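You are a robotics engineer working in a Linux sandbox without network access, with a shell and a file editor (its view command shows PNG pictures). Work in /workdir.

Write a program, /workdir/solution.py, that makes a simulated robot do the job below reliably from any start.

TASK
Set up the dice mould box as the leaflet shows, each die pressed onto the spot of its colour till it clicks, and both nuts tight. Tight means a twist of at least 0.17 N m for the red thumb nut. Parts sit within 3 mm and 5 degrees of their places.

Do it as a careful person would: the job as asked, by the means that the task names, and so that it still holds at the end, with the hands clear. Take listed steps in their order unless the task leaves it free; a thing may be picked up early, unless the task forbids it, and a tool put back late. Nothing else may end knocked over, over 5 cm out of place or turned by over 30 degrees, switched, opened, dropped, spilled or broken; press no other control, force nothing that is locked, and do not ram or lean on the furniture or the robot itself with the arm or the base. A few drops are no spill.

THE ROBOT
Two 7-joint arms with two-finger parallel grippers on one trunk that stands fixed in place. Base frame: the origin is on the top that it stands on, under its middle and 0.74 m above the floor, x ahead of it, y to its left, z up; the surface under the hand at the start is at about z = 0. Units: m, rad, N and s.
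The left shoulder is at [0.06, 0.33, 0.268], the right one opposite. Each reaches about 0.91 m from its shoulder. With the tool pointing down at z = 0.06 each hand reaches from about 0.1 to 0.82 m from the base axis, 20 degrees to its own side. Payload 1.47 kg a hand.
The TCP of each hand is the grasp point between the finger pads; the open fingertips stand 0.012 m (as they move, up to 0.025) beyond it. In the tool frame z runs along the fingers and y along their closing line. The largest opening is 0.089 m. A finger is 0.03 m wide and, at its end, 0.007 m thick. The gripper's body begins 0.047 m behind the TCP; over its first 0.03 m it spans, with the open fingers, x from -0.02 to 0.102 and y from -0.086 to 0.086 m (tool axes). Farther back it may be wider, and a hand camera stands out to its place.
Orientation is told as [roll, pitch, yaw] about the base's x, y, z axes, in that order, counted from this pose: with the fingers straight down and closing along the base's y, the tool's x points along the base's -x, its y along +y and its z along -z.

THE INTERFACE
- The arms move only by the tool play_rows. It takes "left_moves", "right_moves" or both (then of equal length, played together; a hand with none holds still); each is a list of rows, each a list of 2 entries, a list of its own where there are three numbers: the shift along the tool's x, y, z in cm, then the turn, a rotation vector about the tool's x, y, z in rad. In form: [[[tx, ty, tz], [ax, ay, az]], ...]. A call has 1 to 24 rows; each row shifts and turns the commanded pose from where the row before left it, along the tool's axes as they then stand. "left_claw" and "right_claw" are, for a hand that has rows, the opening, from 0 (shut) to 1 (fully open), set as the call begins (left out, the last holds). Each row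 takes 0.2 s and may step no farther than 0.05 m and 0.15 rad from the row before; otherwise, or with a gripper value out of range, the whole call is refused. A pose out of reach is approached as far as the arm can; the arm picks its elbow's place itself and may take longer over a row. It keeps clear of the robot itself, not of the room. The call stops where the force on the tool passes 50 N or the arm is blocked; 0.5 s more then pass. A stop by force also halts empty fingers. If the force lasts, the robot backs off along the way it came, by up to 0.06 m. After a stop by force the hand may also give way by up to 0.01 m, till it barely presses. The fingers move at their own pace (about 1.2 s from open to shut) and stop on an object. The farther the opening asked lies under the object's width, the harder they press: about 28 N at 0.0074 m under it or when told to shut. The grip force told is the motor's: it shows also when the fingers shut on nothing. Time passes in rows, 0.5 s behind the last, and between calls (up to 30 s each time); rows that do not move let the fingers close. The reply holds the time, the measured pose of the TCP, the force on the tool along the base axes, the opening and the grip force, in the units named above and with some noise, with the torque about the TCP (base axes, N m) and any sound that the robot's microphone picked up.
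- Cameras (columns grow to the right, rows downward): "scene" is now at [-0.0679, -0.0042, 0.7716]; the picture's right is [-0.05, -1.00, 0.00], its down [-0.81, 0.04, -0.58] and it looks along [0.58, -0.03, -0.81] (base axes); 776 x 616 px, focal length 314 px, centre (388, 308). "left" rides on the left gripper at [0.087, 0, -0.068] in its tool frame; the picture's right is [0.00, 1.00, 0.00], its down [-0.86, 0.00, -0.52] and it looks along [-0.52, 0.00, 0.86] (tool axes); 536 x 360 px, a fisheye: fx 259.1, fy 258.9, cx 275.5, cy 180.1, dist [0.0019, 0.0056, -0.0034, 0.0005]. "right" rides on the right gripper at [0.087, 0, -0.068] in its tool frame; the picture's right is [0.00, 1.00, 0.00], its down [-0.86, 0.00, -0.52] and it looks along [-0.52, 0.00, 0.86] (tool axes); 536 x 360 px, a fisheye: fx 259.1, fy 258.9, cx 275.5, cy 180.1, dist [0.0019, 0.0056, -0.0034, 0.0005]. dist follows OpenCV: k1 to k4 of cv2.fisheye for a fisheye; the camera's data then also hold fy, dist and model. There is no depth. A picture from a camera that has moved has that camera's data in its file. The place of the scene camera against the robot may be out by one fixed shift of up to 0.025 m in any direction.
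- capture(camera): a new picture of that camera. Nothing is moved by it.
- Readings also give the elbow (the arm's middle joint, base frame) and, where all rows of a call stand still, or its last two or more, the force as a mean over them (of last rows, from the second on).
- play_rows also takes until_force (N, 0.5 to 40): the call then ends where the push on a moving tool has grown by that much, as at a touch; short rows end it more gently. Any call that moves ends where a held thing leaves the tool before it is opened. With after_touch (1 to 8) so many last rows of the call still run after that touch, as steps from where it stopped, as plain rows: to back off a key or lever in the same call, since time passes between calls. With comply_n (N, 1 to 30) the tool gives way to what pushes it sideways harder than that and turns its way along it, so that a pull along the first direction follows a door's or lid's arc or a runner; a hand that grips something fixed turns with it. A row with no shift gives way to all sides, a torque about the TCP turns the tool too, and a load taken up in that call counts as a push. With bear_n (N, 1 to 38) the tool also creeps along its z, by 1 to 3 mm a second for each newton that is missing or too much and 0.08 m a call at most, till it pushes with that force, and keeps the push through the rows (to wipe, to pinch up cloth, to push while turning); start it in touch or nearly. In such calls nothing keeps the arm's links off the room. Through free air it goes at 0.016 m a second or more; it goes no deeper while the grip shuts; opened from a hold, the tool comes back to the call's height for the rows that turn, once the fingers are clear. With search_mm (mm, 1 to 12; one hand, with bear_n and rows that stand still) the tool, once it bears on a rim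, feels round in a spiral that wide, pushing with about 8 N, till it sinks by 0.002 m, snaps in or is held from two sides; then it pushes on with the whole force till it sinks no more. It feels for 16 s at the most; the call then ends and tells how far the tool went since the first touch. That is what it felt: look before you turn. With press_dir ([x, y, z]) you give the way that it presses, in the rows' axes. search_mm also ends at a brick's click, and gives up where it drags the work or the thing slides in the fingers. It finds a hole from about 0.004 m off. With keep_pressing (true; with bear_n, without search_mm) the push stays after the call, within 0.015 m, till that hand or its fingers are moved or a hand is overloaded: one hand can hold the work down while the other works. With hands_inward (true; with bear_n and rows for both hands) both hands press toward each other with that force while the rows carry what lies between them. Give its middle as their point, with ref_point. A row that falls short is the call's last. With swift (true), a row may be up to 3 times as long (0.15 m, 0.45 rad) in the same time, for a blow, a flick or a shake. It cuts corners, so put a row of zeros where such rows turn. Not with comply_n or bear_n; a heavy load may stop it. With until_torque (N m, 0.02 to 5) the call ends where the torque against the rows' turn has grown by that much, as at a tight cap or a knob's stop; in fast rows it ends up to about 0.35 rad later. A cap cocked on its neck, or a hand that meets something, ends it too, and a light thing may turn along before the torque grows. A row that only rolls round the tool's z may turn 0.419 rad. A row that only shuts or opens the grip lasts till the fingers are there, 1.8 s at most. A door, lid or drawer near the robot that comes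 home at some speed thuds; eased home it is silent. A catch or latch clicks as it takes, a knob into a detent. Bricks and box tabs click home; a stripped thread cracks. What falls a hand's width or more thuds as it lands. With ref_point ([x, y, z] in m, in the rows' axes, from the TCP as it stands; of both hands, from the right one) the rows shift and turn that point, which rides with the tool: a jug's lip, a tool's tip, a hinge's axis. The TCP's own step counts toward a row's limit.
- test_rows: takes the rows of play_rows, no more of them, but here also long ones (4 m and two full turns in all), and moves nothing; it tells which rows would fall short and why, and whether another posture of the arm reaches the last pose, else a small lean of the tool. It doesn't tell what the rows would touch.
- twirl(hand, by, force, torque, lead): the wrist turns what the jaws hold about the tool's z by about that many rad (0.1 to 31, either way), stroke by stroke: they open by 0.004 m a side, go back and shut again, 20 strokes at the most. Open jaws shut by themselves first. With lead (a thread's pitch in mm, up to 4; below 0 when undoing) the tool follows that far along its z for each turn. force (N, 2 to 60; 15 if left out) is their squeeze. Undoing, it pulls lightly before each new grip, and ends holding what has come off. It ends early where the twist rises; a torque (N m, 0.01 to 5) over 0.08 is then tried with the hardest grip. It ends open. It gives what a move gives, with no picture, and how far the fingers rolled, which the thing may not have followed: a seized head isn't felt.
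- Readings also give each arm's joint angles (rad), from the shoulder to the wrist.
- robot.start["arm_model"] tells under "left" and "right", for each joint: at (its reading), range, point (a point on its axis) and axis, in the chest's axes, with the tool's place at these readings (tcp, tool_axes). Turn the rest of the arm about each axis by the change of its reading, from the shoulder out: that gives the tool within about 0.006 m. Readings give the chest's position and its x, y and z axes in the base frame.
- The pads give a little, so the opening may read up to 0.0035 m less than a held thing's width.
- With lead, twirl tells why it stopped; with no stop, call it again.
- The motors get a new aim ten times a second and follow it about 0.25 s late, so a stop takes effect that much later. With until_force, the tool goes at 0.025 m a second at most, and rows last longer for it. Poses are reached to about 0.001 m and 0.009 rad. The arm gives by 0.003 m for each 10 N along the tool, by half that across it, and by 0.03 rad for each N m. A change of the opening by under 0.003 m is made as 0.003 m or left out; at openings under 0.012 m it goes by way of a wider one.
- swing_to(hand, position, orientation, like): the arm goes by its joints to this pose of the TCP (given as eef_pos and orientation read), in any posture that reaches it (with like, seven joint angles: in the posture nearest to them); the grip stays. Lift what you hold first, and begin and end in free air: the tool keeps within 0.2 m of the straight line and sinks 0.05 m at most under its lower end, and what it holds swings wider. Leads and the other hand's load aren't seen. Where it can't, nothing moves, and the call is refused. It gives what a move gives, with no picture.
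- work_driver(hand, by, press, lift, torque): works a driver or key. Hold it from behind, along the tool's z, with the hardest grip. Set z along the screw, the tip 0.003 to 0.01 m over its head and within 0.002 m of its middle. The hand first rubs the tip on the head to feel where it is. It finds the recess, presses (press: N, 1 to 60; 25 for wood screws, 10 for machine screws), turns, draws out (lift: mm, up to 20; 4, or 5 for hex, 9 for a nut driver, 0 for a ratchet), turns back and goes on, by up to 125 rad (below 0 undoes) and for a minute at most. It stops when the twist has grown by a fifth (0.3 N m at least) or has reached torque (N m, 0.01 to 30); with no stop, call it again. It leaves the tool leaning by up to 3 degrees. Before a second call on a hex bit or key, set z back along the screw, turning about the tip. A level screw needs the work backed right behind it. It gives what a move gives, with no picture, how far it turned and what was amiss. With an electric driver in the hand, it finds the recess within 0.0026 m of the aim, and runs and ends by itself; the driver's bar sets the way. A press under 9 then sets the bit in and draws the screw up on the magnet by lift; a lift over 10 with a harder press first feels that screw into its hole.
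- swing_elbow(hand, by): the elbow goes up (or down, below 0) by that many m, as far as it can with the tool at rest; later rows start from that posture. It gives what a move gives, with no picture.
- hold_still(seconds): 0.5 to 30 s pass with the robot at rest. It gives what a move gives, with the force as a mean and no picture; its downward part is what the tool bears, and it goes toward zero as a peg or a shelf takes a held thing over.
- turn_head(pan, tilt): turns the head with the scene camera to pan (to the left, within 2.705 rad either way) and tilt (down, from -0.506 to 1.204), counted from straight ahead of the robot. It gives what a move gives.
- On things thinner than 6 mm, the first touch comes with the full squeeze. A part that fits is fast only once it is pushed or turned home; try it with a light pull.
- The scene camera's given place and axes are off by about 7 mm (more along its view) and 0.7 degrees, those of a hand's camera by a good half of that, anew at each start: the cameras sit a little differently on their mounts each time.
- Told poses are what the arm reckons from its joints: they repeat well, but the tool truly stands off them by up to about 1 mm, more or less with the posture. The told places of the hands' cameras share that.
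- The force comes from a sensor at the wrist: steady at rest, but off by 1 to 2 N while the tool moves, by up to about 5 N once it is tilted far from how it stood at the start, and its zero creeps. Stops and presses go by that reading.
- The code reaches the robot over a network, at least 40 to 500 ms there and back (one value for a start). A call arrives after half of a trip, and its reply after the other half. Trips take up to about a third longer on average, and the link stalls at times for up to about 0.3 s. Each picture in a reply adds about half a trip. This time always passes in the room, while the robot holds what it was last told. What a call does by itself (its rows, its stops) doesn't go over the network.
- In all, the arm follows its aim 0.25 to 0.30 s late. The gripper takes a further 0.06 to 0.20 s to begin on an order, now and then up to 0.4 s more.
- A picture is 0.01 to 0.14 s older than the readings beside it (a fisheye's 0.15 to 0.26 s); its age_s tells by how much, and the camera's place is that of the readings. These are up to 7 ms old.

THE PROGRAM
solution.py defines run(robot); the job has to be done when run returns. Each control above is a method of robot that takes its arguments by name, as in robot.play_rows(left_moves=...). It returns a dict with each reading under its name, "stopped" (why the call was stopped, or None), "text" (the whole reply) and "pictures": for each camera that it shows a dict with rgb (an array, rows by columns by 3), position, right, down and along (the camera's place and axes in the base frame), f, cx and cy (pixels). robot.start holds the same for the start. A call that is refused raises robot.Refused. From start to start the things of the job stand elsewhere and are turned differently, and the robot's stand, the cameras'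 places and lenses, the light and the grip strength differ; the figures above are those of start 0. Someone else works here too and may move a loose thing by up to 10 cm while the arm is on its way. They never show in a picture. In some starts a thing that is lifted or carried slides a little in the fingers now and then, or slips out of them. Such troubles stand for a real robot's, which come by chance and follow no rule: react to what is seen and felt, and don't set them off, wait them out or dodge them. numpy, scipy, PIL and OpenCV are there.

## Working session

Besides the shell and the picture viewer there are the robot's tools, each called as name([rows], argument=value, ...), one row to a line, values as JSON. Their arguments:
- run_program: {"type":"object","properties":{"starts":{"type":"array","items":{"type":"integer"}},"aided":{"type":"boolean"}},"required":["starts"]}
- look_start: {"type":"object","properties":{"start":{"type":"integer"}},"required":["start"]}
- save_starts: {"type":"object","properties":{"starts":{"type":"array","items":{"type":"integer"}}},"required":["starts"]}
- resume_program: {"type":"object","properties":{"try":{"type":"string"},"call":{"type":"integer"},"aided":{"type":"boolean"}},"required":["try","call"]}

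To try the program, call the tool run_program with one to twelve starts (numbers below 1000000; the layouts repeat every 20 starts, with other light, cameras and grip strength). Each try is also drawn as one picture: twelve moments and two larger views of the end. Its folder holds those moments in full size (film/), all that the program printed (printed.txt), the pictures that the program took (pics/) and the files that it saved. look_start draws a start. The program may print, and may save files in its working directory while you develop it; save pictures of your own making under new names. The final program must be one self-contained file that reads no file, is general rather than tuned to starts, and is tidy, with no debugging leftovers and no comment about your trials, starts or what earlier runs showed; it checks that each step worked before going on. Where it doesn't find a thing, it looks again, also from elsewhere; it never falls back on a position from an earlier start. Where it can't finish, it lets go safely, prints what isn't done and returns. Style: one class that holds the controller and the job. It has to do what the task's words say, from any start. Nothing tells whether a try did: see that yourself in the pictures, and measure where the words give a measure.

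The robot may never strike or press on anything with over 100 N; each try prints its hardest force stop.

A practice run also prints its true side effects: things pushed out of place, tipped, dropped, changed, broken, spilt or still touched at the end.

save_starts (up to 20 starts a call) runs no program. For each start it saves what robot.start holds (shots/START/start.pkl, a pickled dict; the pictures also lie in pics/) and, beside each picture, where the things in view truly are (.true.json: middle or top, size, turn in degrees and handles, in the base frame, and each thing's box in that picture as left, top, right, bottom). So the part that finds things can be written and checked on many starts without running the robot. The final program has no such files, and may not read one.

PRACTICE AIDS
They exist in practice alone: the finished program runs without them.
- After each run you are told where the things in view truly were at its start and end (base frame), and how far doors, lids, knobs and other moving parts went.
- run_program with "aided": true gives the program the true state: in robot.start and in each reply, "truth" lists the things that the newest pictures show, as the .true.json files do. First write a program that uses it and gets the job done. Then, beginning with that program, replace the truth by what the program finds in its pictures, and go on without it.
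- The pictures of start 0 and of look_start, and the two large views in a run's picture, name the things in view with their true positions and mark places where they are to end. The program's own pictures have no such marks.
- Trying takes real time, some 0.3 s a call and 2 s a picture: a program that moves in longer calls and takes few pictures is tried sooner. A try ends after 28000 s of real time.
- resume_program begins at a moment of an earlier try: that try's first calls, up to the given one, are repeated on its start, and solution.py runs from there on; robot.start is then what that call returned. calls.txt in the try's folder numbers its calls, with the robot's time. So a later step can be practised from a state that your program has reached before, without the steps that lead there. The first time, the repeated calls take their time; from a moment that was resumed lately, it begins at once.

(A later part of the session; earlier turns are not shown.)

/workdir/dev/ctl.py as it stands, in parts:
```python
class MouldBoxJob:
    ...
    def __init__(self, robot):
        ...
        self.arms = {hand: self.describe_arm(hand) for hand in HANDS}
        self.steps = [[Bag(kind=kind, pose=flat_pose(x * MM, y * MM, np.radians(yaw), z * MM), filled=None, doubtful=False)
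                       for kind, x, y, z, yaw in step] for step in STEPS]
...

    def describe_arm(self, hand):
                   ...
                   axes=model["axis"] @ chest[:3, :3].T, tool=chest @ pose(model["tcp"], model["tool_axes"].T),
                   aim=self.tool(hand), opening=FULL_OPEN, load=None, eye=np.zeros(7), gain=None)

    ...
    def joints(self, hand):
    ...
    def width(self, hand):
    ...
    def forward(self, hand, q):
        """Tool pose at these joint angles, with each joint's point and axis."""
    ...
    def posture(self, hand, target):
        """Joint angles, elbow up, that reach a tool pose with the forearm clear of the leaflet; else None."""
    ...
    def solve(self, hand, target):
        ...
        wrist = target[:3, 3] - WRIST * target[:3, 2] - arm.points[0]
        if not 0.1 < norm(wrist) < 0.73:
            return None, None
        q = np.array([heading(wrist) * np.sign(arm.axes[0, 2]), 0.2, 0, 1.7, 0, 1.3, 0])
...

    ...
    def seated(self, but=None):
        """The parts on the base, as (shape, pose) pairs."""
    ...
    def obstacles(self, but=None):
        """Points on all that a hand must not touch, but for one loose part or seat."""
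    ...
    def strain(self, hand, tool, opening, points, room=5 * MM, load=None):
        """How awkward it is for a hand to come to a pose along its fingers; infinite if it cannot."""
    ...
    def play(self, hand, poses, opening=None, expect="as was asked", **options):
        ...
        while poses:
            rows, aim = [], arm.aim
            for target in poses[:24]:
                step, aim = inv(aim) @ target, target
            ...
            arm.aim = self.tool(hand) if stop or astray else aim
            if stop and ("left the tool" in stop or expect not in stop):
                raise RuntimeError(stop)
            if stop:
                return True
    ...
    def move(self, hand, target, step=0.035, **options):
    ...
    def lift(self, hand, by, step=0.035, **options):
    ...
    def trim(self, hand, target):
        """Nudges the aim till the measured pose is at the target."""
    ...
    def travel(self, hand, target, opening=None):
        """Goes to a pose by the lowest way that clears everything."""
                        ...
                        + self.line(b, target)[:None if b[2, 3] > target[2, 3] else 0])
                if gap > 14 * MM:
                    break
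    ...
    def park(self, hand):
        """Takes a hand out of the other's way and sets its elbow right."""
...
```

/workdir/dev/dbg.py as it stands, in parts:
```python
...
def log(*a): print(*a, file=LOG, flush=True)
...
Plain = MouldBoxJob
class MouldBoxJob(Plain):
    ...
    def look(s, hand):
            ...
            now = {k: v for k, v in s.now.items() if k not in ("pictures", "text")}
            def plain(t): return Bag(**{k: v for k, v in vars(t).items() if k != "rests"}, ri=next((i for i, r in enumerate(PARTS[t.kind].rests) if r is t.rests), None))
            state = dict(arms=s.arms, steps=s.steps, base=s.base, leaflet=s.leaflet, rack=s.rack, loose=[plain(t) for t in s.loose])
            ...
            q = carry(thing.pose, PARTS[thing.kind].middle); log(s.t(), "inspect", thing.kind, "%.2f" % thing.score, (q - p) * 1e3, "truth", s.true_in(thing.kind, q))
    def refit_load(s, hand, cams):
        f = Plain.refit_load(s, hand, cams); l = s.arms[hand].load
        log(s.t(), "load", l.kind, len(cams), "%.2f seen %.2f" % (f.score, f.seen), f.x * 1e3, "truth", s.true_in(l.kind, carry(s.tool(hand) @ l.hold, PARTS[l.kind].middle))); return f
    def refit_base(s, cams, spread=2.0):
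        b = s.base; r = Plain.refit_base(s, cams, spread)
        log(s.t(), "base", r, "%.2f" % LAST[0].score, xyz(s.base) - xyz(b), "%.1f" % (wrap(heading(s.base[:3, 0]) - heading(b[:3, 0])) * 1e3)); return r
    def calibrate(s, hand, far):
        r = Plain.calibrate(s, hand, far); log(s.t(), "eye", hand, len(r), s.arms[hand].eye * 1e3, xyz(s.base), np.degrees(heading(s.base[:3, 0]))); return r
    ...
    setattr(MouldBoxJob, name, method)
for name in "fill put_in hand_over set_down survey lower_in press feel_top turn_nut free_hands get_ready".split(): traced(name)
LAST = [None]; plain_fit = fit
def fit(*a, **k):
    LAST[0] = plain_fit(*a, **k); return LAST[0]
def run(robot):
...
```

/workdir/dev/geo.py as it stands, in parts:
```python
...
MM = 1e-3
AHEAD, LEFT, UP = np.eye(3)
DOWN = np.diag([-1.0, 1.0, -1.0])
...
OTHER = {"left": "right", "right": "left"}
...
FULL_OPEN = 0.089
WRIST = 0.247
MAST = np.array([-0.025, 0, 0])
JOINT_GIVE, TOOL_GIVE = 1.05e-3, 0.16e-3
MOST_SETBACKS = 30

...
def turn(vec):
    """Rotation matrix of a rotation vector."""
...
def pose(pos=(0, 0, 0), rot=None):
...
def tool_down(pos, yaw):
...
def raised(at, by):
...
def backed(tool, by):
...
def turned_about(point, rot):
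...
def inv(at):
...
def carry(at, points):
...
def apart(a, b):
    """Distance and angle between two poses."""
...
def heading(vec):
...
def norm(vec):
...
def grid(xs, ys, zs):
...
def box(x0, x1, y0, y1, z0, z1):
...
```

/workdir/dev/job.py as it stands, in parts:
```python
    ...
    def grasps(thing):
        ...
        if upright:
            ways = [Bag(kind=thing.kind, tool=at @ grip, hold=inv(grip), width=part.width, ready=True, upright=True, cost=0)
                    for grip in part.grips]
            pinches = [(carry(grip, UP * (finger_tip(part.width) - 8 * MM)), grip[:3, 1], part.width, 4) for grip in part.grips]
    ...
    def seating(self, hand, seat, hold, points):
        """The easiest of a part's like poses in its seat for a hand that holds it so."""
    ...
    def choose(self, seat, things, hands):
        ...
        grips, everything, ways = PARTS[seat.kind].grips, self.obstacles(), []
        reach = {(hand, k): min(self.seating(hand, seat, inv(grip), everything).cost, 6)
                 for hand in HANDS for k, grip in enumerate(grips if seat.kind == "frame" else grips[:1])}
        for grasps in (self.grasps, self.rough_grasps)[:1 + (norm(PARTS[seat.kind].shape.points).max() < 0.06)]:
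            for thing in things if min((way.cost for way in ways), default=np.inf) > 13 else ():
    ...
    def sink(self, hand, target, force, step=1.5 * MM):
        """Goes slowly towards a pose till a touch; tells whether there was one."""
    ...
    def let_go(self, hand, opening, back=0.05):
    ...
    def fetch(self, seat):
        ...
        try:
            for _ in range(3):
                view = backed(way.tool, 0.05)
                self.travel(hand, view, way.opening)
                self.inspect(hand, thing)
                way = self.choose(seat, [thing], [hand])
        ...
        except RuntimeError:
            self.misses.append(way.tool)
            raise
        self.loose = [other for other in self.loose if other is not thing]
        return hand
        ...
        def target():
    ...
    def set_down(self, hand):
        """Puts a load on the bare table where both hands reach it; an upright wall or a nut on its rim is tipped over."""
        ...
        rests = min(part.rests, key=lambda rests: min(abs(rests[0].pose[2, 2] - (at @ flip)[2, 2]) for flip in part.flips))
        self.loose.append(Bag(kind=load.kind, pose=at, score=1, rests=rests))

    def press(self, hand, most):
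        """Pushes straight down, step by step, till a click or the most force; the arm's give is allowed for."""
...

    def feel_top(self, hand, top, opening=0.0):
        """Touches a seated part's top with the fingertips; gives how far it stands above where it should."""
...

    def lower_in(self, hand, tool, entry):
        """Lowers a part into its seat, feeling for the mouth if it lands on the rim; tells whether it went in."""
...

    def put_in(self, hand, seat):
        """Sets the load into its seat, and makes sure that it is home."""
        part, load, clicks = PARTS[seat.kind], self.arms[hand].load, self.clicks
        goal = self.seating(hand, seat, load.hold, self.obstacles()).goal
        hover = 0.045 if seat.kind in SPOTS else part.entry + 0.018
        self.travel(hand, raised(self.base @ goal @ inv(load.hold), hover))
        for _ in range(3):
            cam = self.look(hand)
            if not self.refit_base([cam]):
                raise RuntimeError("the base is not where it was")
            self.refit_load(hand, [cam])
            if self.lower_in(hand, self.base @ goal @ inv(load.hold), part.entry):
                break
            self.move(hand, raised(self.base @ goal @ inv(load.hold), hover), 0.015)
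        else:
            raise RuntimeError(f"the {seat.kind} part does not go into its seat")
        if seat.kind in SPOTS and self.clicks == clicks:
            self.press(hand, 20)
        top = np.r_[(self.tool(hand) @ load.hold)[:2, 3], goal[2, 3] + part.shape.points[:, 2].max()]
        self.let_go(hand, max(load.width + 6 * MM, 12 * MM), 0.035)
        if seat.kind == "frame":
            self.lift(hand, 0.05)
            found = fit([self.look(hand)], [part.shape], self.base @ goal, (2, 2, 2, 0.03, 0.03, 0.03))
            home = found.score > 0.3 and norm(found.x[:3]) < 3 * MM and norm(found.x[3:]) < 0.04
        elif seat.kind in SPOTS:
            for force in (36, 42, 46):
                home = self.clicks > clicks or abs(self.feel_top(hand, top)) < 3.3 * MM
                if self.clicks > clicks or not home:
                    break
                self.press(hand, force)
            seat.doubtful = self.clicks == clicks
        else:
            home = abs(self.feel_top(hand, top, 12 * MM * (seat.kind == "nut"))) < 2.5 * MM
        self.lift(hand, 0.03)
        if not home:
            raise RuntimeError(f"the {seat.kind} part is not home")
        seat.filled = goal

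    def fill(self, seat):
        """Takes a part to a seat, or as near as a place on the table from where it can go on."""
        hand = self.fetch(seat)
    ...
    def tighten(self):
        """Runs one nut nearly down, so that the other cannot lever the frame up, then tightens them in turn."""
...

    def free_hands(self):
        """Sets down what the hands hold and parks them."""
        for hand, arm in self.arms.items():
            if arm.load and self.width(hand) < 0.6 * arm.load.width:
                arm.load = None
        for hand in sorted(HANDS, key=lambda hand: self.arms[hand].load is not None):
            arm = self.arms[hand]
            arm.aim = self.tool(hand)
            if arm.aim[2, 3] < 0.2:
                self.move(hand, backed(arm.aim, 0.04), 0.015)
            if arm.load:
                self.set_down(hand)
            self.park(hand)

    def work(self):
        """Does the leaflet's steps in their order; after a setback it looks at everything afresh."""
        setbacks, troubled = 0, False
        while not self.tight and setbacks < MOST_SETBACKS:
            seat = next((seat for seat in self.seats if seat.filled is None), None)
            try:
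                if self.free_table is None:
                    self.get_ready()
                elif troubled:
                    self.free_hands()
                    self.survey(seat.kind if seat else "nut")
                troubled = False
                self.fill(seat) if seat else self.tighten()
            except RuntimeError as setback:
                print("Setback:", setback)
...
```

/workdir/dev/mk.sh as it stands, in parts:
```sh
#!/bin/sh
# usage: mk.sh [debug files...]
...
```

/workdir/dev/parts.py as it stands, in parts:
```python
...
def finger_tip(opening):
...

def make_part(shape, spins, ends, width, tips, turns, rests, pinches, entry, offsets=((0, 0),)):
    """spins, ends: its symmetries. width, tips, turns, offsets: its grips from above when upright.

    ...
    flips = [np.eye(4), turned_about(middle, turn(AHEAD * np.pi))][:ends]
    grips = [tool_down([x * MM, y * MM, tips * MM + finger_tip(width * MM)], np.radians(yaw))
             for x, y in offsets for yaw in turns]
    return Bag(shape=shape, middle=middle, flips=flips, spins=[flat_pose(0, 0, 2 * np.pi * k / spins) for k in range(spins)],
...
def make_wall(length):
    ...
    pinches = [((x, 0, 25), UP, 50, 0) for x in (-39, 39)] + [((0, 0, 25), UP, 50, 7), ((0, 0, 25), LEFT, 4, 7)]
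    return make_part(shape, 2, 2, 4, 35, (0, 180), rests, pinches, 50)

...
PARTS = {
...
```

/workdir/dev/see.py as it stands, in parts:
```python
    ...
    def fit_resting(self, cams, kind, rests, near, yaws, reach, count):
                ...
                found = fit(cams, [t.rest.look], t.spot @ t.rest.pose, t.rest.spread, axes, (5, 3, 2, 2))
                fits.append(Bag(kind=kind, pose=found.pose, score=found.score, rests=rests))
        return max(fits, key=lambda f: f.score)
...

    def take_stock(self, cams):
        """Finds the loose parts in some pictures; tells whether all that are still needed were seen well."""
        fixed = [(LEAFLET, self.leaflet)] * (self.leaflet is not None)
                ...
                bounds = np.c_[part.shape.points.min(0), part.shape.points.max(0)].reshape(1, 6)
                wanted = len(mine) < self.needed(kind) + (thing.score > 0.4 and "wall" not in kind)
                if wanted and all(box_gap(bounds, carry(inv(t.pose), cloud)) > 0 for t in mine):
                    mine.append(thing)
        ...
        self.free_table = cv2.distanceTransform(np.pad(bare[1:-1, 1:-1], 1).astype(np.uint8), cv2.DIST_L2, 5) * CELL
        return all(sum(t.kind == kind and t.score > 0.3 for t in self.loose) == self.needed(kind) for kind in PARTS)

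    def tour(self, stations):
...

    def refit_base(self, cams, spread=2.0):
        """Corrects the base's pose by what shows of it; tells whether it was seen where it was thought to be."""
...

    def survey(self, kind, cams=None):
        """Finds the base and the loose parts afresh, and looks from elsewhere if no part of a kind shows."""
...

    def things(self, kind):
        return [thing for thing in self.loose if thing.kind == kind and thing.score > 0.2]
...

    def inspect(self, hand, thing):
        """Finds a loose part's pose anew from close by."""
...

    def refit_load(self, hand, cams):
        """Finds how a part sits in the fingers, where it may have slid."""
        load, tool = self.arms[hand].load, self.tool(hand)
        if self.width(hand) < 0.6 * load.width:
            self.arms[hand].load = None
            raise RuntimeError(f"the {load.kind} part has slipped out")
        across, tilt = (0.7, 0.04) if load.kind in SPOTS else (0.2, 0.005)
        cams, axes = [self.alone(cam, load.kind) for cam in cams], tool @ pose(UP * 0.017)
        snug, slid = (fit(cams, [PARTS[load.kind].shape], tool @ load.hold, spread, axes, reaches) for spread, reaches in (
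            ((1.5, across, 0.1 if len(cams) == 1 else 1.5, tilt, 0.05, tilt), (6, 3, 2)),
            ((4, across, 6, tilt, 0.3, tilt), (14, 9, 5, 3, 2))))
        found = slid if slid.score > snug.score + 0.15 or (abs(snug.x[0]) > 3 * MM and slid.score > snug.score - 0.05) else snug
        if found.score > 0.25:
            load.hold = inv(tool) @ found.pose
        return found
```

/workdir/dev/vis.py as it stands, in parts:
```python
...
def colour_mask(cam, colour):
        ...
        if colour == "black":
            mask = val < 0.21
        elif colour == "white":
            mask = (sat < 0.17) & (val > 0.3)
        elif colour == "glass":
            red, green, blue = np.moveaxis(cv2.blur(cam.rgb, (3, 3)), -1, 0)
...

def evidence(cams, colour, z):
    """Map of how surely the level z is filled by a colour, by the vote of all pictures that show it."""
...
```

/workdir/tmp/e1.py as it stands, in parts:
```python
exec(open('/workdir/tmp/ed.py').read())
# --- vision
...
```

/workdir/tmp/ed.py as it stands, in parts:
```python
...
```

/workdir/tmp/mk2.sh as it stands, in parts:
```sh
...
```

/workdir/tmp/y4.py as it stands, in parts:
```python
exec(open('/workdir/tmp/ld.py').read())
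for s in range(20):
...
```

View /workdir/tmp/a.png

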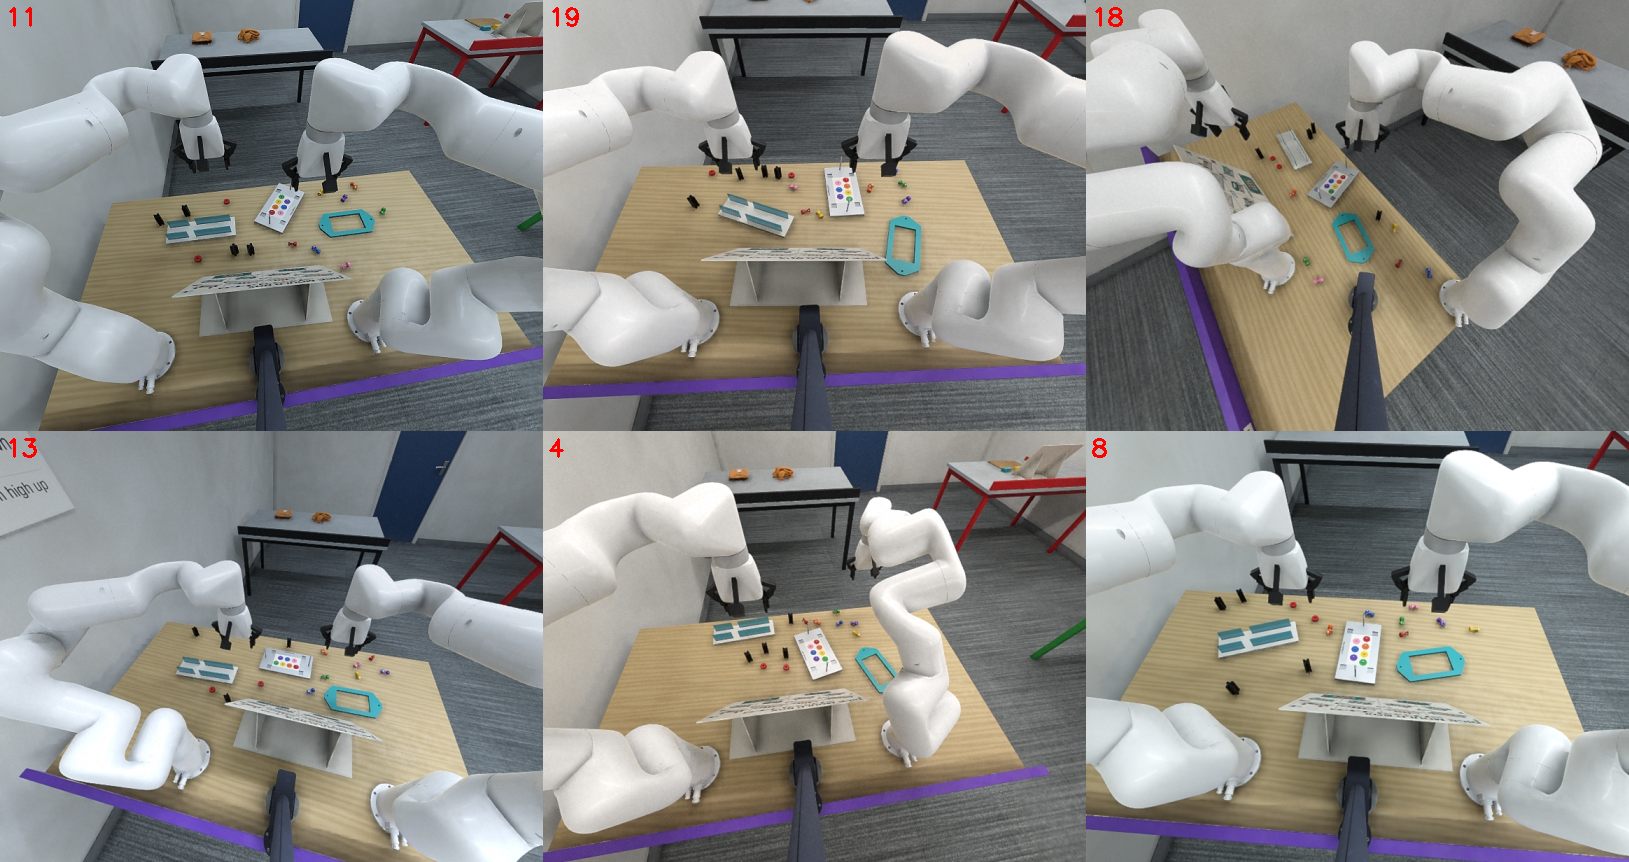

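```bash
cd /workdir; python - <<'E'
exec(open('/workdir/tmp/ed.py').read())
# ---- parts: leaning grips
sub('parts','entry, offsets=((0, 0),)):','entry, offsets=((0, 0),), leans=(0,)):')
sub('parts','width, tips, turns, offsets: its grips','width, tips, turns, offsets, leans: its grips')
sub('parts','''np.radians(yaw))
             for x, y in offsets for yaw in turns]''','''np.radians(yaw))
             @ turned_about(UP * 0.017, turn(LEFT * lean)) for lean in leans for x, y in offsets for yaw in turns]''')
sub('parts','rests, pinches, 50)','rests, pinches, 50, leans=(0, 0.35, -0.35))')
sub('geo','WRIST = 0.247\n','WRIST = 0.247\nELBOW_ROOM = 0.62\nCAMERA = np.array([0.087, 0, -0.068])\n')
sub('vis','''            mask = val < 0.21
''','''            mask = val < 0.21
        elif colour == "dark":
            mask = (val < 0.4) & (sat * val < 0.15)
''')
# ---- ctl
sub('ctl','''        if not 0.1 < norm(wrist) < 0.73:
''','''        if not 0.1 < norm(wrist) < 0.73 or abs(wrist[1] + arm.points[0, 1]) > max(ELBOW_ROOM, abs(target[1, 3]) + 0.02):
''')
sub('ctl','''            rows, aim = [], arm.aim
''','''            rows, aim, trail = [], arm.aim, [arm.aim] + poses[:24]
''')
sub('ctl','''            if stop and ("left the tool" in stop or expect not in stop):
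''','''            if stop and ("left the tool" in stop or expect not in stop):
                arm.retreat = trail[max(np.argmin([sum(apart(at, arm.aim)) for at in trail]) - 3, 0)] if "blocked" in stop else None
''')
sub('ctl','load=None, eye=','load=None, retreat=None, eye=')
sub('ctl','''                if gap > 14 * MM:''','''                if gap > (18 if arm.load else 14) * MM:''')
# ---- vis: free pose search
sub('vis','''def evidence(cams''','''def fit_anyhow(cams, shape, place):
    """Finds a shape that lies in any way near a place: many guesses climb into its colour, the best are fitted."""
    rng, count = np.random.default_rng(0), 300
    middle, size = shape.points.mean(0), norm(shape.points - shape.points.mean(0)).max()
    points = np.vstack([rng.permutation(shape.points)[:50], rng.permutation(shape.cloud)[:50]]) - middle
    maps = []
    for cam in cams:
        mask = colour_mask(cam, shape.colour) * cam.clear
        other = cv2.erode((cam.clear > mask).astype(np.uint8), np.ones((2, 2), np.uint8))
        maps.append(cv2.distanceTransform(other, cv2.DIST_L2, 3) + 1.5 * (1 - mask) + 0.05 * cv2.distanceTransform(
            (1 - mask).astype(np.uint8), cv2.DIST_L2, 3))

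    def cost(places, rots):
        at = places[:, None] + points @ rots.transpose(0, 2, 1)
        pixels = [project(cam, at).clip(0, np.array(cam.clear.shape[::-1]) - 1) for cam in cams]
        return sum(sample(m, p).mean(1) for m, p in zip(maps, pixels)) + (-at[..., 2].min(1)).clip(0) / MM

    places = place + rng.normal(0, 0.3 * size, (count, 3))
    rots = Rotation.from_quat(rng.normal(size=(count, 4))).as_matrix()
    costs = cost(places, rots)
    for k, step in enumerate(np.geomspace(0.5, 0.02, 90)):
        steps = step * rng.normal(size=(count, 6)) * rng.random((count, 1))
        moved, turned = places + 0.6 * size * steps[:, :3], Rotation.from_rotvec(steps[:, 3:]).as_matrix() @ rots
        new = cost(moved, turned)
        better = new < costs
        places[better], rots[better], costs[better] = moved[better], turned[better], new[better]
        if k % 15 == 14:
            order = np.argsort(costs)
            good, bad = order[:count // 3], order[-(count // 3):]
            places[bad], rots[bad], costs[bad] = places[good], rots[good], costs[good]
    fits = [fit(cams, [shape], pose(places[k] - rots[k] @ middle, rots[k]), (3, 3, 3, 0.2, 0.2, 0.2), pose(places[k]), (6, 4, 3, 2))
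            for k in np.argsort(costs)[:count // 2:6]]
    return max(fits, key=lambda found: found.agree * found.score)


def evidence(cams''')
# ---- see
cut('see','    def refit_base(self','    def survey(self','''    def fit_base(self, cams, spread):
        """The base's pose by what shows of it; None if it is not seen where it was thought to be."""
        frame = next(seat for seat in self.seats if seat.kind == "frame")
        covers = self.seated(frame) + [(PARTS[arm.load.kind].shape, self.tool(hand) @ arm.load.hold)
                                       for hand, arm in self.arms.items() if arm.load]
        if frame.filled is None:
            marks, at = [PLATE, *SPOT_SHAPES.values()], np.eye(4)
        else:
            marks, at, covers = [PARTS["frame"].shape], frame.filled, [c for c in covers if c[0].colour == "red"]
        found = fit([hiding(cam, covers) for cam in cams], marks, self.base @ at, spread, reaches=(9, 6, 3, 2))
        return found.pose @ inv(at) if found.score > 0.3 else None

    def refit_base(self, cams, spread=2.0):
        found = self.fit_base(cams, (spread, spread, 0, 0, 0, spread / 100))
        self.base = self.base if found is None else found
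        return found is not None

    def check_posts(self, cams):
        """Frees the seats of posts whose tops no longer show there."""
        for seat in self.seats:
            if seat.kind == "post" and seat.filled is not None and self.needed("frame"):
                top = carry(self.base @ seat.pose, grid((-4, 0, 4), (-4, 0, 4), (54,)) * MM)
                views = [(cam, project(cam, top)) for cam in self.closest(cams, top)]
                dark = [sample(colour_mask(cam, "dark"), at).mean() for cam, at in views if sample(cam.clear, at).min() > 0.99]
                if sum(share < 0.2 for share in dark) > max(len(dark) / 2, 1):
                    seat.filled = None

    def hunt(self, kind, cams):
        """Looks closely for a part that lies askew or on top of something; tells whether it found one."""
        part = PARTS[kind]
        shape, blur = part.shape, min(norm(part.shape.points - part.middle).max() / 3, 0.015) / CELL
        views = [self.alone(hiding(cam, [(LEAFLET, self.leaflet)] * (self.leaflet is not None)), kind) for cam in cams]
        levels = np.arange(0.006, 0.08, 0.012)
        maps = np.array([cv2.GaussianBlur(evidence(views, shape.colour, z), (0, 0), blur) for z in levels])
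        maps *= cv2.distanceTransform((self.free_table < 0.02).astype(np.uint8), cv2.DIST_L2, 5) * CELL < 0.1
        for _ in range(3):
            k, i, j = np.unravel_index(maps.argmax(), maps.shape)
            place = np.array([MAP_X[i], MAP_Y[j], levels[k]])
            if maps[k, i, j] < 0.1:
                break
            maps[:, max(i - 8, 0):i + 9, max(j - 8, 0):j + 9] = 0
            hand = min(HANDS, key=lambda hand: abs(norm(place[:2] - self.arms[hand].points[0, :2]) - 0.4))
            wanted = [(yaw, 0.14, (0.02, side), (0, 0)) for yaw, side in ((0, 0), (-1.7, 0.03), (1.7, -0.03))]
            near = [self.look_from(hand, view, 0.06) for view in self.views_of(hand, place, wanted)]
            self.park(hand)
            near = [self.unsure_behind(cam, kind) for cam in near + self.closest(cams, place[None], 4 - len(near))]
            found = fit_anyhow(near, shape, place)
            if found.score > 0.3:
                self.loose.append(Bag(kind=kind, pose=found.pose, score=found.score, rests=None, views=near))
                return True
        return False

''')
cut('see','    def survey(self','    def things(self','''    def survey(self, kind, cams=None, wary=False):
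        """Finds the base and the loose parts afresh. Parts of a kind that do not show are hunted and looked
        for from elsewhere; wary: what seems to lie flat on the table is not trusted either."""
        cams = cams or self.tour(STATIONS)
        for stations in (MORE_STATIONS, None):
            if not self.refit_base(self.closest(cams, carry(self.base, PLATE.points)), 4):
                self.find_base(cams)
                self.refit_base(self.closest(cams, carry(self.base, PLATE.points)), 6)
            self.check_posts(cams)
            self.find_rack(cams)
            self.take_stock(cams)
            kind = "post" if self.needed("post") and "wall" in kind else kind
            doubted = sorted(self.things(kind), key=lambda thing: thing.score)[:wary]
            self.loose = [thing for thing in self.loose if thing.kind != kind or thing.score > 0.2 and thing not in doubted]
            if len(self.things(kind)) >= self.needed(kind) or self.hunt(kind, cams):
                break
            self.loose += doubted
            if stations is None or self.things(kind):
                break
            cams = cams + self.tour(stations)

''')
cut('see','    def inspect(self','    def refit_load','''    def unsure_behind(self, cam, kind, thing=None):
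        """The picture without all known things, but for where the colour of a part shows before them."""
        others = [(PARTS[t.kind].shape, t.pose) for t in self.loose if t is not thing and t.score > 0.2] + self.seated()
        cam = self.alone(cam, kind, thing)
        return Bag(**{**vars(cam), "clear": np.maximum(hiding(cam, others, 1).clear, cam.clear * colour_mask(cam, PARTS[kind].shape.colour))})

    def inspect(self, hand, thing):
        """Finds a loose part's pose anew from close by."""
        part = PARTS[thing.kind]
        cams, middle = thing.views + [self.alone(self.look(hand), thing.kind, thing)], carry(thing.pose, part.middle)
        if thing.rests:
            found = self.fit_resting(cams, thing.kind, thing.rests, pose(middle * [1, 1, 0]), thing.rests[0].yaws, 12, 4 + len(thing.rests))
        else:
            found = fit(cams, [part.shape], thing.pose, (2, 2, 2, 0.1, 0.1, 0.1), pose(middle))
        thing.pose, thing.score = found.pose, found.score
        if thing.score < (0.35 if thing.rests else 0.25):
            raise RuntimeError(f"the {thing.kind} part is not where it was")

    def limb(self, hand, q):
        """Points along an arm, from the elbow to the TCP."""
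        tool, points, _ = self.forward(hand, q)
        return np.vstack([np.linspace(points[3], points[5], 9), np.linspace(points[5], tool[:3, 3], 6)])

    def side_view(self, hand):
        """A picture of a hand's load over the base, taken from the side by the other hand, in a list; or none."""
        other, load, tool = OTHER[hand], self.arms[hand].load, self.tool(hand)
        middle, points = carry(tool @ load.hold, PARTS[load.kind].middle), self.obstacles()
        limb, best = self.limb(hand, self.joints(hand)), Bag(cost=9)
        for bearing, distance, yaw in itertools.product(np.arange(24) * np.pi / 12, (0.24, 0.3, 0.38), (-0.9, -0.45, 0, 0.45, 0.9)):
            ray = turn(UP * bearing) @ [0.82, 0, 0.57]
            rot = turn(UP * bearing) @ turn(LEFT * 0.45) @ turn(UP * (np.pi + yaw)) @ DOWN
            view = pose(middle + distance * ray - rot @ CAMERA, rot)
            cost = 8 * (0.82 - abs(ray @ tool[:3, 1])) + 8 * distance + 0.7 * abs(yaw)
            if cost < best.cost and self.posture(other, view) is not None:
                gap = norm(limb[:, None] - self.limb(other, self.posture(other, view))).min()
                cost += self.strain(other, view, 0.06, points, 25 * MM) + 100 * max(0.2 - gap, 0)
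                best = Bag(cost=cost, view=view) if cost < best.cost and gap > 0.16 else best
        if best.cost == 9:
            return []
        cam = self.look_from(other, best.view, 0.06)
        self.park(other)
        corners = np.vstack([box(*piece) for piece in gripper_boxes(self.width(hand))[:-1]])
        cam = hiding(cam, [(Bag(cloud=corners, patches=np.arange(len(corners)).reshape(-1, 8)), tool)])
        seen = self.fit_base([cam], (1.5, 1.5, 1.5, 0.003, 0.003, 0.003))
        return [cam if seen is None else Bag(**{**vars(cam), "pose": self.base @ inv(seen) @ cam.pose})]

''')
cut('see','    def refit_load',None,'''    def refit_load(self, hand, cams):
        """Finds how a part sits in the fingers; tells whether that is sure. One picture cannot show how it slid."""
        load, tool = self.arms[hand].load, self.tool(hand)
        if self.width(hand) < 0.6 * load.width:
            self.arms[hand].load = None
            raise RuntimeError(f"the {load.kind} part has slipped out")
        across, tilt, pitch = (0.7, 0.04, 0.04) if load.kind in SPOTS else (0.2, 0.004, 0.01)
        cams, axes = [self.alone(cam, load.kind) for cam in cams], tool @ pose(UP * 0.017)

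        def fitted(x, z, pitch, reaches, drop=0.0):
            return fit(cams, [PARTS[load.kind].shape], raised(tool @ load.hold, -drop), (x, across, z, tilt, pitch, tilt), axes, reaches)

        found = fitted(1.5, 1.5 if cams[1:] else 0.1, pitch, (6, 3, 2))
        if not cams[1:] and (found.score < 0.3 or abs(found.x[0]) > 2.2 * MM):
            return False
        if cams[1:]:
            slid = max((fitted(4, 5, 0.2, (12, 8, 5, 3, 2), drop) for drop in (0, 8 * MM)), key=lambda slid: slid.score)
            found = slid if slid.score > found.score + 0.08 else found
        if found.score > 0.25:
            load.hold = inv(tool) @ found.pose
        return found.score > 0.25

''')
sub('see','fits.append(Bag(kind=kind, pose=found.pose, score=found.score, rests=rests))','fits.append(Bag(kind=kind, pose=found.pose, score=found.score, rests=rests, views=[]))')
sub('see','''                wanted = len(mine) < self.needed(kind) + (thing.score > 0.4 and "wall" not in kind)
                if wanted and all(''','''                wanted = len(mine) < self.needed(kind) + (thing.score > 0.4 and "wall" not in kind)
                if wanted and self.can_rest(thing, cloud) and all(''')
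sub('see','''    def take_stock(self''','''    def can_rest(self, thing, cloud):
        """Whether a part is clear of the base and the rack; an upright wall has to be in the rack instead."""
        def within(shape, at):
            local = carry(inv(at), cloud)[:, :2]
            return (abs(local) < shape.points[:, :2].max(0) - (6 if shape is PLATE else 12) * MM).all(1).mean()

        racked = 0 if self.rack is None else within(RACK, self.rack)
        if "wall" in thing.kind and abs(thing.pose[2, 2]) > 0.8:
            return self.rack is None or racked > 0.5
        return racked + within(PLATE, self.base) < 0.1

    def take_stock(self''')
sub('see','''"""Finds the loose parts in some pictures; tells whether all that are still needed were seen well."""''','''"""Finds the loose parts, and the bare table, in some pictures."""''')
sub('see','''        return all(sum(t.kind == kind and t.score > 0.3 for t in self.loose) == self.needed(kind) for kind in PARTS)
''','')
# ---- job
sub('job','ready=True, upright=True, cost=0)\n                    for grip in part.grips]','ready=True, upright=True,\n                        cost=40 * (1 + grip[2, 2])) for grip in part.grips]')
cut('job','        reach = {(hand, k)','        for grasps in','''        reach = {(hand, k): min(self.seating(hand, seat, inv(grip), everything).cost, 8)
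                 for hand in HANDS for k, grip in enumerate(grips if seat.kind == "frame" else grips[:1])}
        things = [thing for thing in things if not thing.rests] or things
''')
sub('job','''        try:
            for _ in range(3):
                view = backed(way.tool, 0.05)
''','''        try:
            if "wall" in thing.kind and way.upright and not thing.views:
                sides = [backed(way.tool, 0.06) @ pose(LEFT * side) for side in (0.07, -0.07)]
                side = min(sides, key=lambda view: self.strain(hand, view, way.opening, self.obstacles(), 20 * MM))
                thing.views = [self.alone(self.look_from(hand, side, way.opening), thing.kind, thing)]
            for _ in range(3):
                view = backed(way.tool, 0.05)
''')
sub('job','''            self.misses.append(way.tool)
            raise''','''            self.misses.append(way.tool)
            seat.misses += 1
            raise''')
sub('ctl','filled=None, doubtful=False)','filled=None, doubtful=False, misses=0)')
sub('job','score=1, rests=rests))','score=1, rests=rests, views=[]))')
cut('job','    def feel_top(self','    def lower_in','''    def feel_top(self, hand, top, above, opening=0.0):
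        """Touches a seated part's top with the fingertips; gives how far it stands above where it should."""
        tool = tool_down(top + UP * finger_tip(opening), heading(self.tool(hand)[:3, 1]) - np.pi / 2)
        self.move(hand, raised(tool, above + 0.012), opening=opening)
        self.grip(hand, opening)
        touched = self.sink(hand, raised(tool, -5 * MM), 3)
        return self.tool(hand)[2, 3] - tool[2, 3] if touched else -np.inf

    def slot_in(self, hand, tool, entry):
        """Lowers a wall into its grooves. It pecks round for them, since a dragging wall would upset the posts."""
        for shift in np.array([(0, 0), (0, 0.7), (0, -0.7), (1.1, 0), (-1.1, 0), (0, 1.5), (0, -1.5)]) * MM:
            start = raised(tool @ pose([*shift, 0]), entry + 5 * MM)
            if self.move(hand, start, 4 * MM, until_force=4):
                return False
            self.trim(hand, start)
            bottom = raised(self.arms[hand].aim, -entry - 8 * MM)
            if not self.sink(hand, raised(bottom, entry - 4 * MM), 3):
                self.sink(hand, bottom, 5, 2.5 * MM)
            if self.tool(hand)[2, 3] - tool[2, 3] < entry - 16 * MM:
                return True
            self.lift(hand, start[2, 3] - self.tool(hand)[2, 3], 6 * MM)
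        return False

''')
cut('job','    def put_in(self','    def fill(self','''    def put_in(self, hand, seat):
        """Sets the load into its seat."""
        part, load, clicks = PARTS[seat.kind], self.arms[hand].load, self.clicks
        goal, wall = self.seating(hand, seat, load.hold, self.obstacles()).goal, "wall" in seat.kind
        hover = 0.045 if seat.kind in SPOTS else part.entry + 0.022
        self.travel(hand, raised(self.base @ goal @ inv(load.hold), hover))
        for attempt in range(3):
            cam = self.look(hand)
            if not self.refit_base([cam]):
                raise RuntimeError("the base is not where it was")
            if wall or not self.refit_load(hand, [cam]) or attempt:
                self.refit_load(hand, [cam] + self.side_view(hand))
            tool = self.base @ goal @ inv(load.hold)
            if (self.slot_in if wall else self.lower_in)(hand, tool, part.entry):
                break
            self.move(hand, raised(tool, hover), 0.015)
        else:
            raise RuntimeError(f"the {seat.kind} part does not go into its seat")
        if seat.kind in SPOTS and self.clicks == clicks:
            self.press(hand, 20)
        if seat.kind in SPOTS and self.clicks > clicks:
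            seat.filled = goal
        above = max(self.tool(hand)[2, 3] - tool[2, 3], 0)
        top = np.r_[(self.tool(hand) @ load.hold)[:2, 3], goal[2, 3] + part.shape.points[:, 2].max()]
        self.let_go(hand, max(load.width + 6 * MM, 12 * MM), 0.035)
        home = seat.filled is not None or self.press_home(hand, seat, goal, top, above)
        seat.filled = goal if home else None
        self.lift(hand, 0.03)
        if not home:
            raise RuntimeError(f"the {seat.kind} part is not home")

    def press_home(self, hand, seat, goal, top, above):
        """Makes sure that a part that was let go is home, and presses it down with the fingertips if it is not."""
        clicks = self.clicks
        if seat.kind == "frame":
            self.lift(hand, 0.05)
            found = fit([self.look(hand)], [PARTS["frame"].shape], self.base @ goal, (2, 2, 2, 0.03, 0.03, 0.03))
            return found.score > 0.3 and norm(found.x[:3]) < 3 * MM and norm(found.x[3:]) < 0.04
        if seat.kind == "nut":
            return abs(self.feel_top(hand, top, above, 12 * MM)) < 2.5 * MM
        if seat.kind in SPOTS:
            for force in (36, 42, 46):
                there = abs(self.feel_top(hand, top, above)) < 3.3 * MM
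                if there and self.clicks == clicks:
                    self.press(hand, force)
                if self.clicks > clicks or not there:
                    return self.clicks > clicks
            seat.doubtful = True
            return True
        for _ in range(4):
            height = self.feel_top(hand, top, above)
            if height < 0.6 * MM:
                break
            self.press(hand, 12)
            above = height
        return -4 * MM < height < 0.6 * MM

''')
cut('job','    def free_hands(self','    def work(self','''    def free_hands(self):
        """Backs out of a block, sets down what the hands hold and parks them."""
        for hand, arm in self.arms.items():
            arm.aim, retreat, arm.retreat = self.tool(hand), arm.retreat, None
            if arm.load and self.width(hand) < 0.6 * arm.load.width:
                arm.load = None
            if retreat is not None:
                self.move(hand, retreat, 0.015)
        if all(arm.load for arm in self.arms.values()):
            giver = max(HANDS, key=lambda hand: not self.arms[hand].load.ready)
            self.let_go(giver, self.arms[giver].load.width + 12 * MM)
        for hand in sorted(HANDS, key=lambda hand: self.arms[hand].load is not None):
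            arm = self.arms[hand]
            if arm.aim[2, 3] < 0.2:
                self.move(hand, backed(arm.aim, 0.04), 0.015)
            if arm.load:
                self.set_down(hand)
            self.park(hand)

    def give_up(self):
        """Leaves the hands empty and clear as best it can."""
        for _ in range(3):
            try:
                return self.free_hands()
            except RuntimeError as setback:
                print("Setback:", setback)

''')
sub('job','''self.survey(seat.kind if seat else "nut")
                troubled = False
                self.fill(seat) if seat else self.tighten()''','''self.survey(seat.kind if seat else "nut", wary=bool(seat and seat.misses % 3 == 2))
                    seat = self.next_seat()
                troubled = False
                self.fill(seat) if seat else self.tighten()''')
sub('job','''            seat = next((seat for seat in self.seats if seat.filled is None), None)
''','''            seat = self.next_seat()
''')
sub('job','''    def work(self):''','''    def next_seat(self):
        return next((seat for seat in self.seats if seat.filled is None), None)

    def work(self):''')
sub('job','''        self.free_hands()
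        missing =''','''        self.give_up()
        missing =''')
# dbg
sub('dbg','''"%.2f seen %.2f" % (f.score, f.seen), f.x * 1e3, "truth"''','''f, "|".join("%.2f %s" % (g.score, g.x * 1e3) for g in LAST[-(3 if cams[1:] else 1):]), "truth"''')
sub('dbg','"%.2f" % LAST[0].score','"%.2f" % LAST[-1].score')
sub('dbg','LAST[0] = plain_fit(*a, **k); return LAST[0]','LAST.append(plain_fit(*a, **k)); del LAST[:-4]; return LAST[-1]')
sub('dbg','"fill put_in hand_over set_down survey lower_in press feel_top turn_nut free_hands get_ready"','"fill put_in hand_over set_down survey lower_in slot_in press feel_top turn_nut free_hands get_ready hunt"')
sub('dbg','''    def calibrate(''','''    def side_view(s, hand):
        t = time.process_time(); r = Plain.side_view(s, hand); log(s.t(), "side", len(r), "base %.2f" % LAST[-1].score, LAST[-1].x * 1e3, "cpu %.1f" % (time.process_time() - t)); return r
    def calibrate(''')
sub('dbg','if k != "rests"}, ri=','if k not in ("rests", "views")}, ri=')
s=open('/workdir/tmp/ld.py').read().replace("for t in j.loose: t.rests=","for t in j.loose: t.views=[]; t.rests=").replace("j.base,j.leaflet,j.rack=","[vars(x).setdefault('misses',0) for x in j.seats]; [vars(a).setdefault('retreat',None) for a in j.arms.values()]\n        j.base,j.leaflet,j.rack=")
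open('/workdir/tmp/ld.py','w').write(s)
E
sh dev/mk.sh dbg.py; sh tmp/mk2.sh 0 11 19
```

```text
1715 /workdir/solution.py
      1 == start 11
      1 Done.
      1 t=1259 calls=587 pics=87 cpu=41
      1 == start 19
      1 Done.
      1 t=1273 calls=597 pics=88 cpu=41
```

```bash
cd /workdir; export OMP_NUM_THREADS=1 OPENBLAS_NUM_THREADS=1; python - <<'E'
exec(open('/workdir/tmp/ed.py').read())
sub('see','''            doubted = sorted(self.things(kind), key=lambda thing: thing.score)[:wary]
            self.loose = [thing for thing in self.loose if thing.kind != kind or thing.score > 0.2 and thing not in doubted]
''','''            ranked = sorted(self.things(kind), key=lambda thing: thing.score)
            self.loose = [thing for thing in self.loose if thing.kind != kind] + ranked[wary:]
''')
sub('see','self.loose += doubted','self.loose += ranked[:wary]')
E
grep -v ' \. \|pic \|stock' tmp/mock11/log.txt | sed 's/  */ /g' | grep -A22 'fill short' | cut -c1-200 | head -50; grep -h 'side \|choose short' tmp/mock19/log.txt | cut -c1-150
cat > tmp/y5.py <<'E'
exec(open('/workdir/tmp/ld.py').read())
L=[]
for run,kind,k in (('018_start14','orange',1),('018_start0','post',3)):
    r=Run(run); n=r.pics('stock')[k][0]; j=r.restore(n); cams=[r.cam(i) for i in range(n-9,n+1)]; j=r.restore(n)
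    j.refit_base(j.closest(cams, carry(j.base, PLATE.points)), 4)
    j.check_posts(cams); print([s.filled is not None for s in j.seats if s.kind=='post'])
    j.take_stock(cams); print([(t.kind,(t.pose[:3,3]*1e3).round(),round(t.score,2)) for t in j.loose if t.kind==kind])
    j.loose=[t for t in j.loose if t.kind!=kind or t.score>.2]
    j.views_of=lambda *a:[]; j.park=lambda h:0
    t0=time.time(); ok=j.hunt(kind,cams); print(ok,time.time()-t0)
    if ok:
        t=j.loose[-1]; p=carry(t.pose,PARTS[kind].middle); print(t.score,p*1e3,t.pose[:3,2],[(x['centre'],x['tilt']) for c in t.views for x in r.true(c.n,kind)])
        L+=[over(c,[(PARTS[kind].shape,t.pose)],4,(p,45)) for c in t.views]
sheet(L,4)
E
python tmp/y5.py
```

```text
 436 710.0 fill short wall
 436 710.0 choose short wall right True 5.2 [448.7 280.3 63.8] open 20
 443 722.9 inspect short wall 0.84 [0.2 0.6 0.3] truth 
 443 722.9 choose short wall right True 4.1 [448.9 281. 64.1] open 20
 446 728.6 put_in right short wall
 450 736.5 base True 0.63 [ 0.2 0.2 -0. ] -1.6
 456 753.2 side 1 base 0.38 [-0.6 0.2 0. -0.1 0.2 -0.5] cpu 0.4
 456 753.2 load short wall 2 True 0.93 [ 0.3 -0. 0.1 -1.1 -3.8 -0.3]|0.93 [ 0.4 -0. 0.1 -1.1 -6.9 -0.3]|0.93 [-2.3 -0. -7.4 -1. -7.4 -0.3] truth 
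 456 753.2 slot_in right 0.05
 459 761.9 slot_in -> True
 461 764.4 feel_top right 0
 464 769.9 feel_top -> 0.00019795830995897323
 465 771.0 fill short wall
 465 771.0 choose short wall left True 2.3 [503.9 285.9 65. ] open 20
 472 780.5 inspect short wall 0.81 [0.2 0.2 0.1] truth 
 472 780.5 choose short wall left True 1.7 [504.1 286.1 65.1] open 20
 475 786.2 put_in left short wall
 479 795.9 base True 0.94 [-0.4 0.2 -0. ] 1.1
 483 802.5 side 1 base 0.38 [ 0.3 -0.5 0.3 -0.2 0.1 -0.1] cpu 0.5
 483 802.5 load short wall 2 True 0.93 [-0. -0.1 0.1 1.4 1.6 0.9]|0.92 [-0.1 -0.1 0.1 1.4 2.4 0.8]|0.92 [-0.1 -0.1 -7.9 1.4 2.3 0.9] truth 
 483 802.5 slot_in left 0.05
 486 811.2 slot_in -> True
 488 813.7 feel_top left 0
 491 818.8 feel_top -> 8.959990540780005e-05
 492 819.9 fill frame
 492 819.9 choose frame right True 1.0 [ 381. -395.1 26.5] open 34
 497 829.8 inspect frame 0.71 [-0.1 -0.2 0.1] truth 
 497 829.8 choose frame right True 0.5 [ 380.9 -395.3 26.6] open 34
 500 835.5 put_in right frame
 503 839.3 base True 0.39 [ 0.5 -0.5 -0. ] -0.2
 503 839.3 load frame 1 True 0.72 [ 0. 0. -0. -1.2 -0.5 1.3] truth 
 503 839.3 lower_in right 0.024
 506 846.0 lower_in -> True
 512 851.2 fill nut
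 512 851.2 choose nut right True 0.6 [608.5 97.4 27.7] open 41
 405  647.3     side 1 base 0.45 [-0.   0.5  0.1 -0.1 -0.3 -0.6] cpu 0.6
 430  686.0     side 1 base 0.45 [-0.   0.7  0.4 -0.7 -0.2 -0.4] cpu 0.5
 439  703.4   choose short wall left True 2.1 [476.5 256.5  65. ] open 20
 445  709.0   choose short wall left True 1.5 [477.  256.7  65.3] open 20
 458  736.9     side 1 base 0.28 [ 0.3  0.2  0.4 -0.   0.1 -0.3] cpu 0.6
 467  754.1   choose short wall right True 2.7 [426.1 276.9  65.4] open 20
 474  767.2   choose short wall right True 1.4 [425.9 277.4  65.2] open 20
 486  793.6     side 1 base 0.29 [ 0.2 -1.7  0.5 -0.   0.2  0.1] cpu 0.4
[False, False, False, False]
[]
True 1.353882074356079
0.472474028696731 [536.3 115.7  22.5] [-0.8 -0.4 -0.4] [([0.541, 0.118, 0.024], 86), ([0.541, 0.118, 0.024], 86), ([0.541, 0.118, 0.024], 86), ([0.541, 0.118, 0.024], 86)]
[True, True, True, True]
[]
True 1.0558922290802002
0.7253928896606922 [627.2  18.   26.6] [-0.9 -0.4  0.3] [([0.437, 0.01, 0.036], 0), ([0.481, -0.068, 0.036], 0), ([0.566, 0.085, 0.036], 0), ([0.628, 0.016, 0.024], 90), ([0.437, 0.01, 0.036], 0), ([0.481, -0.068, 0.036], 0), ([0.566, 0.085, 0.036], 0), ([0.628, 0.016, 0.024], 90), ([0.437, 0.01, 0.036], 0), ([0.481, -0.068, 0.036], 0), ([0.566, 0.085, 0.036], 0), ([0.628, 0.016, 0.024], 90), ([0.437, 0.01, 0.036], 0), ([0.481, -0.068, 0.036], 0), ([0.566, 0.085, 0.036], 0), ([0.628, 0.016, 0.024], 90)]
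```

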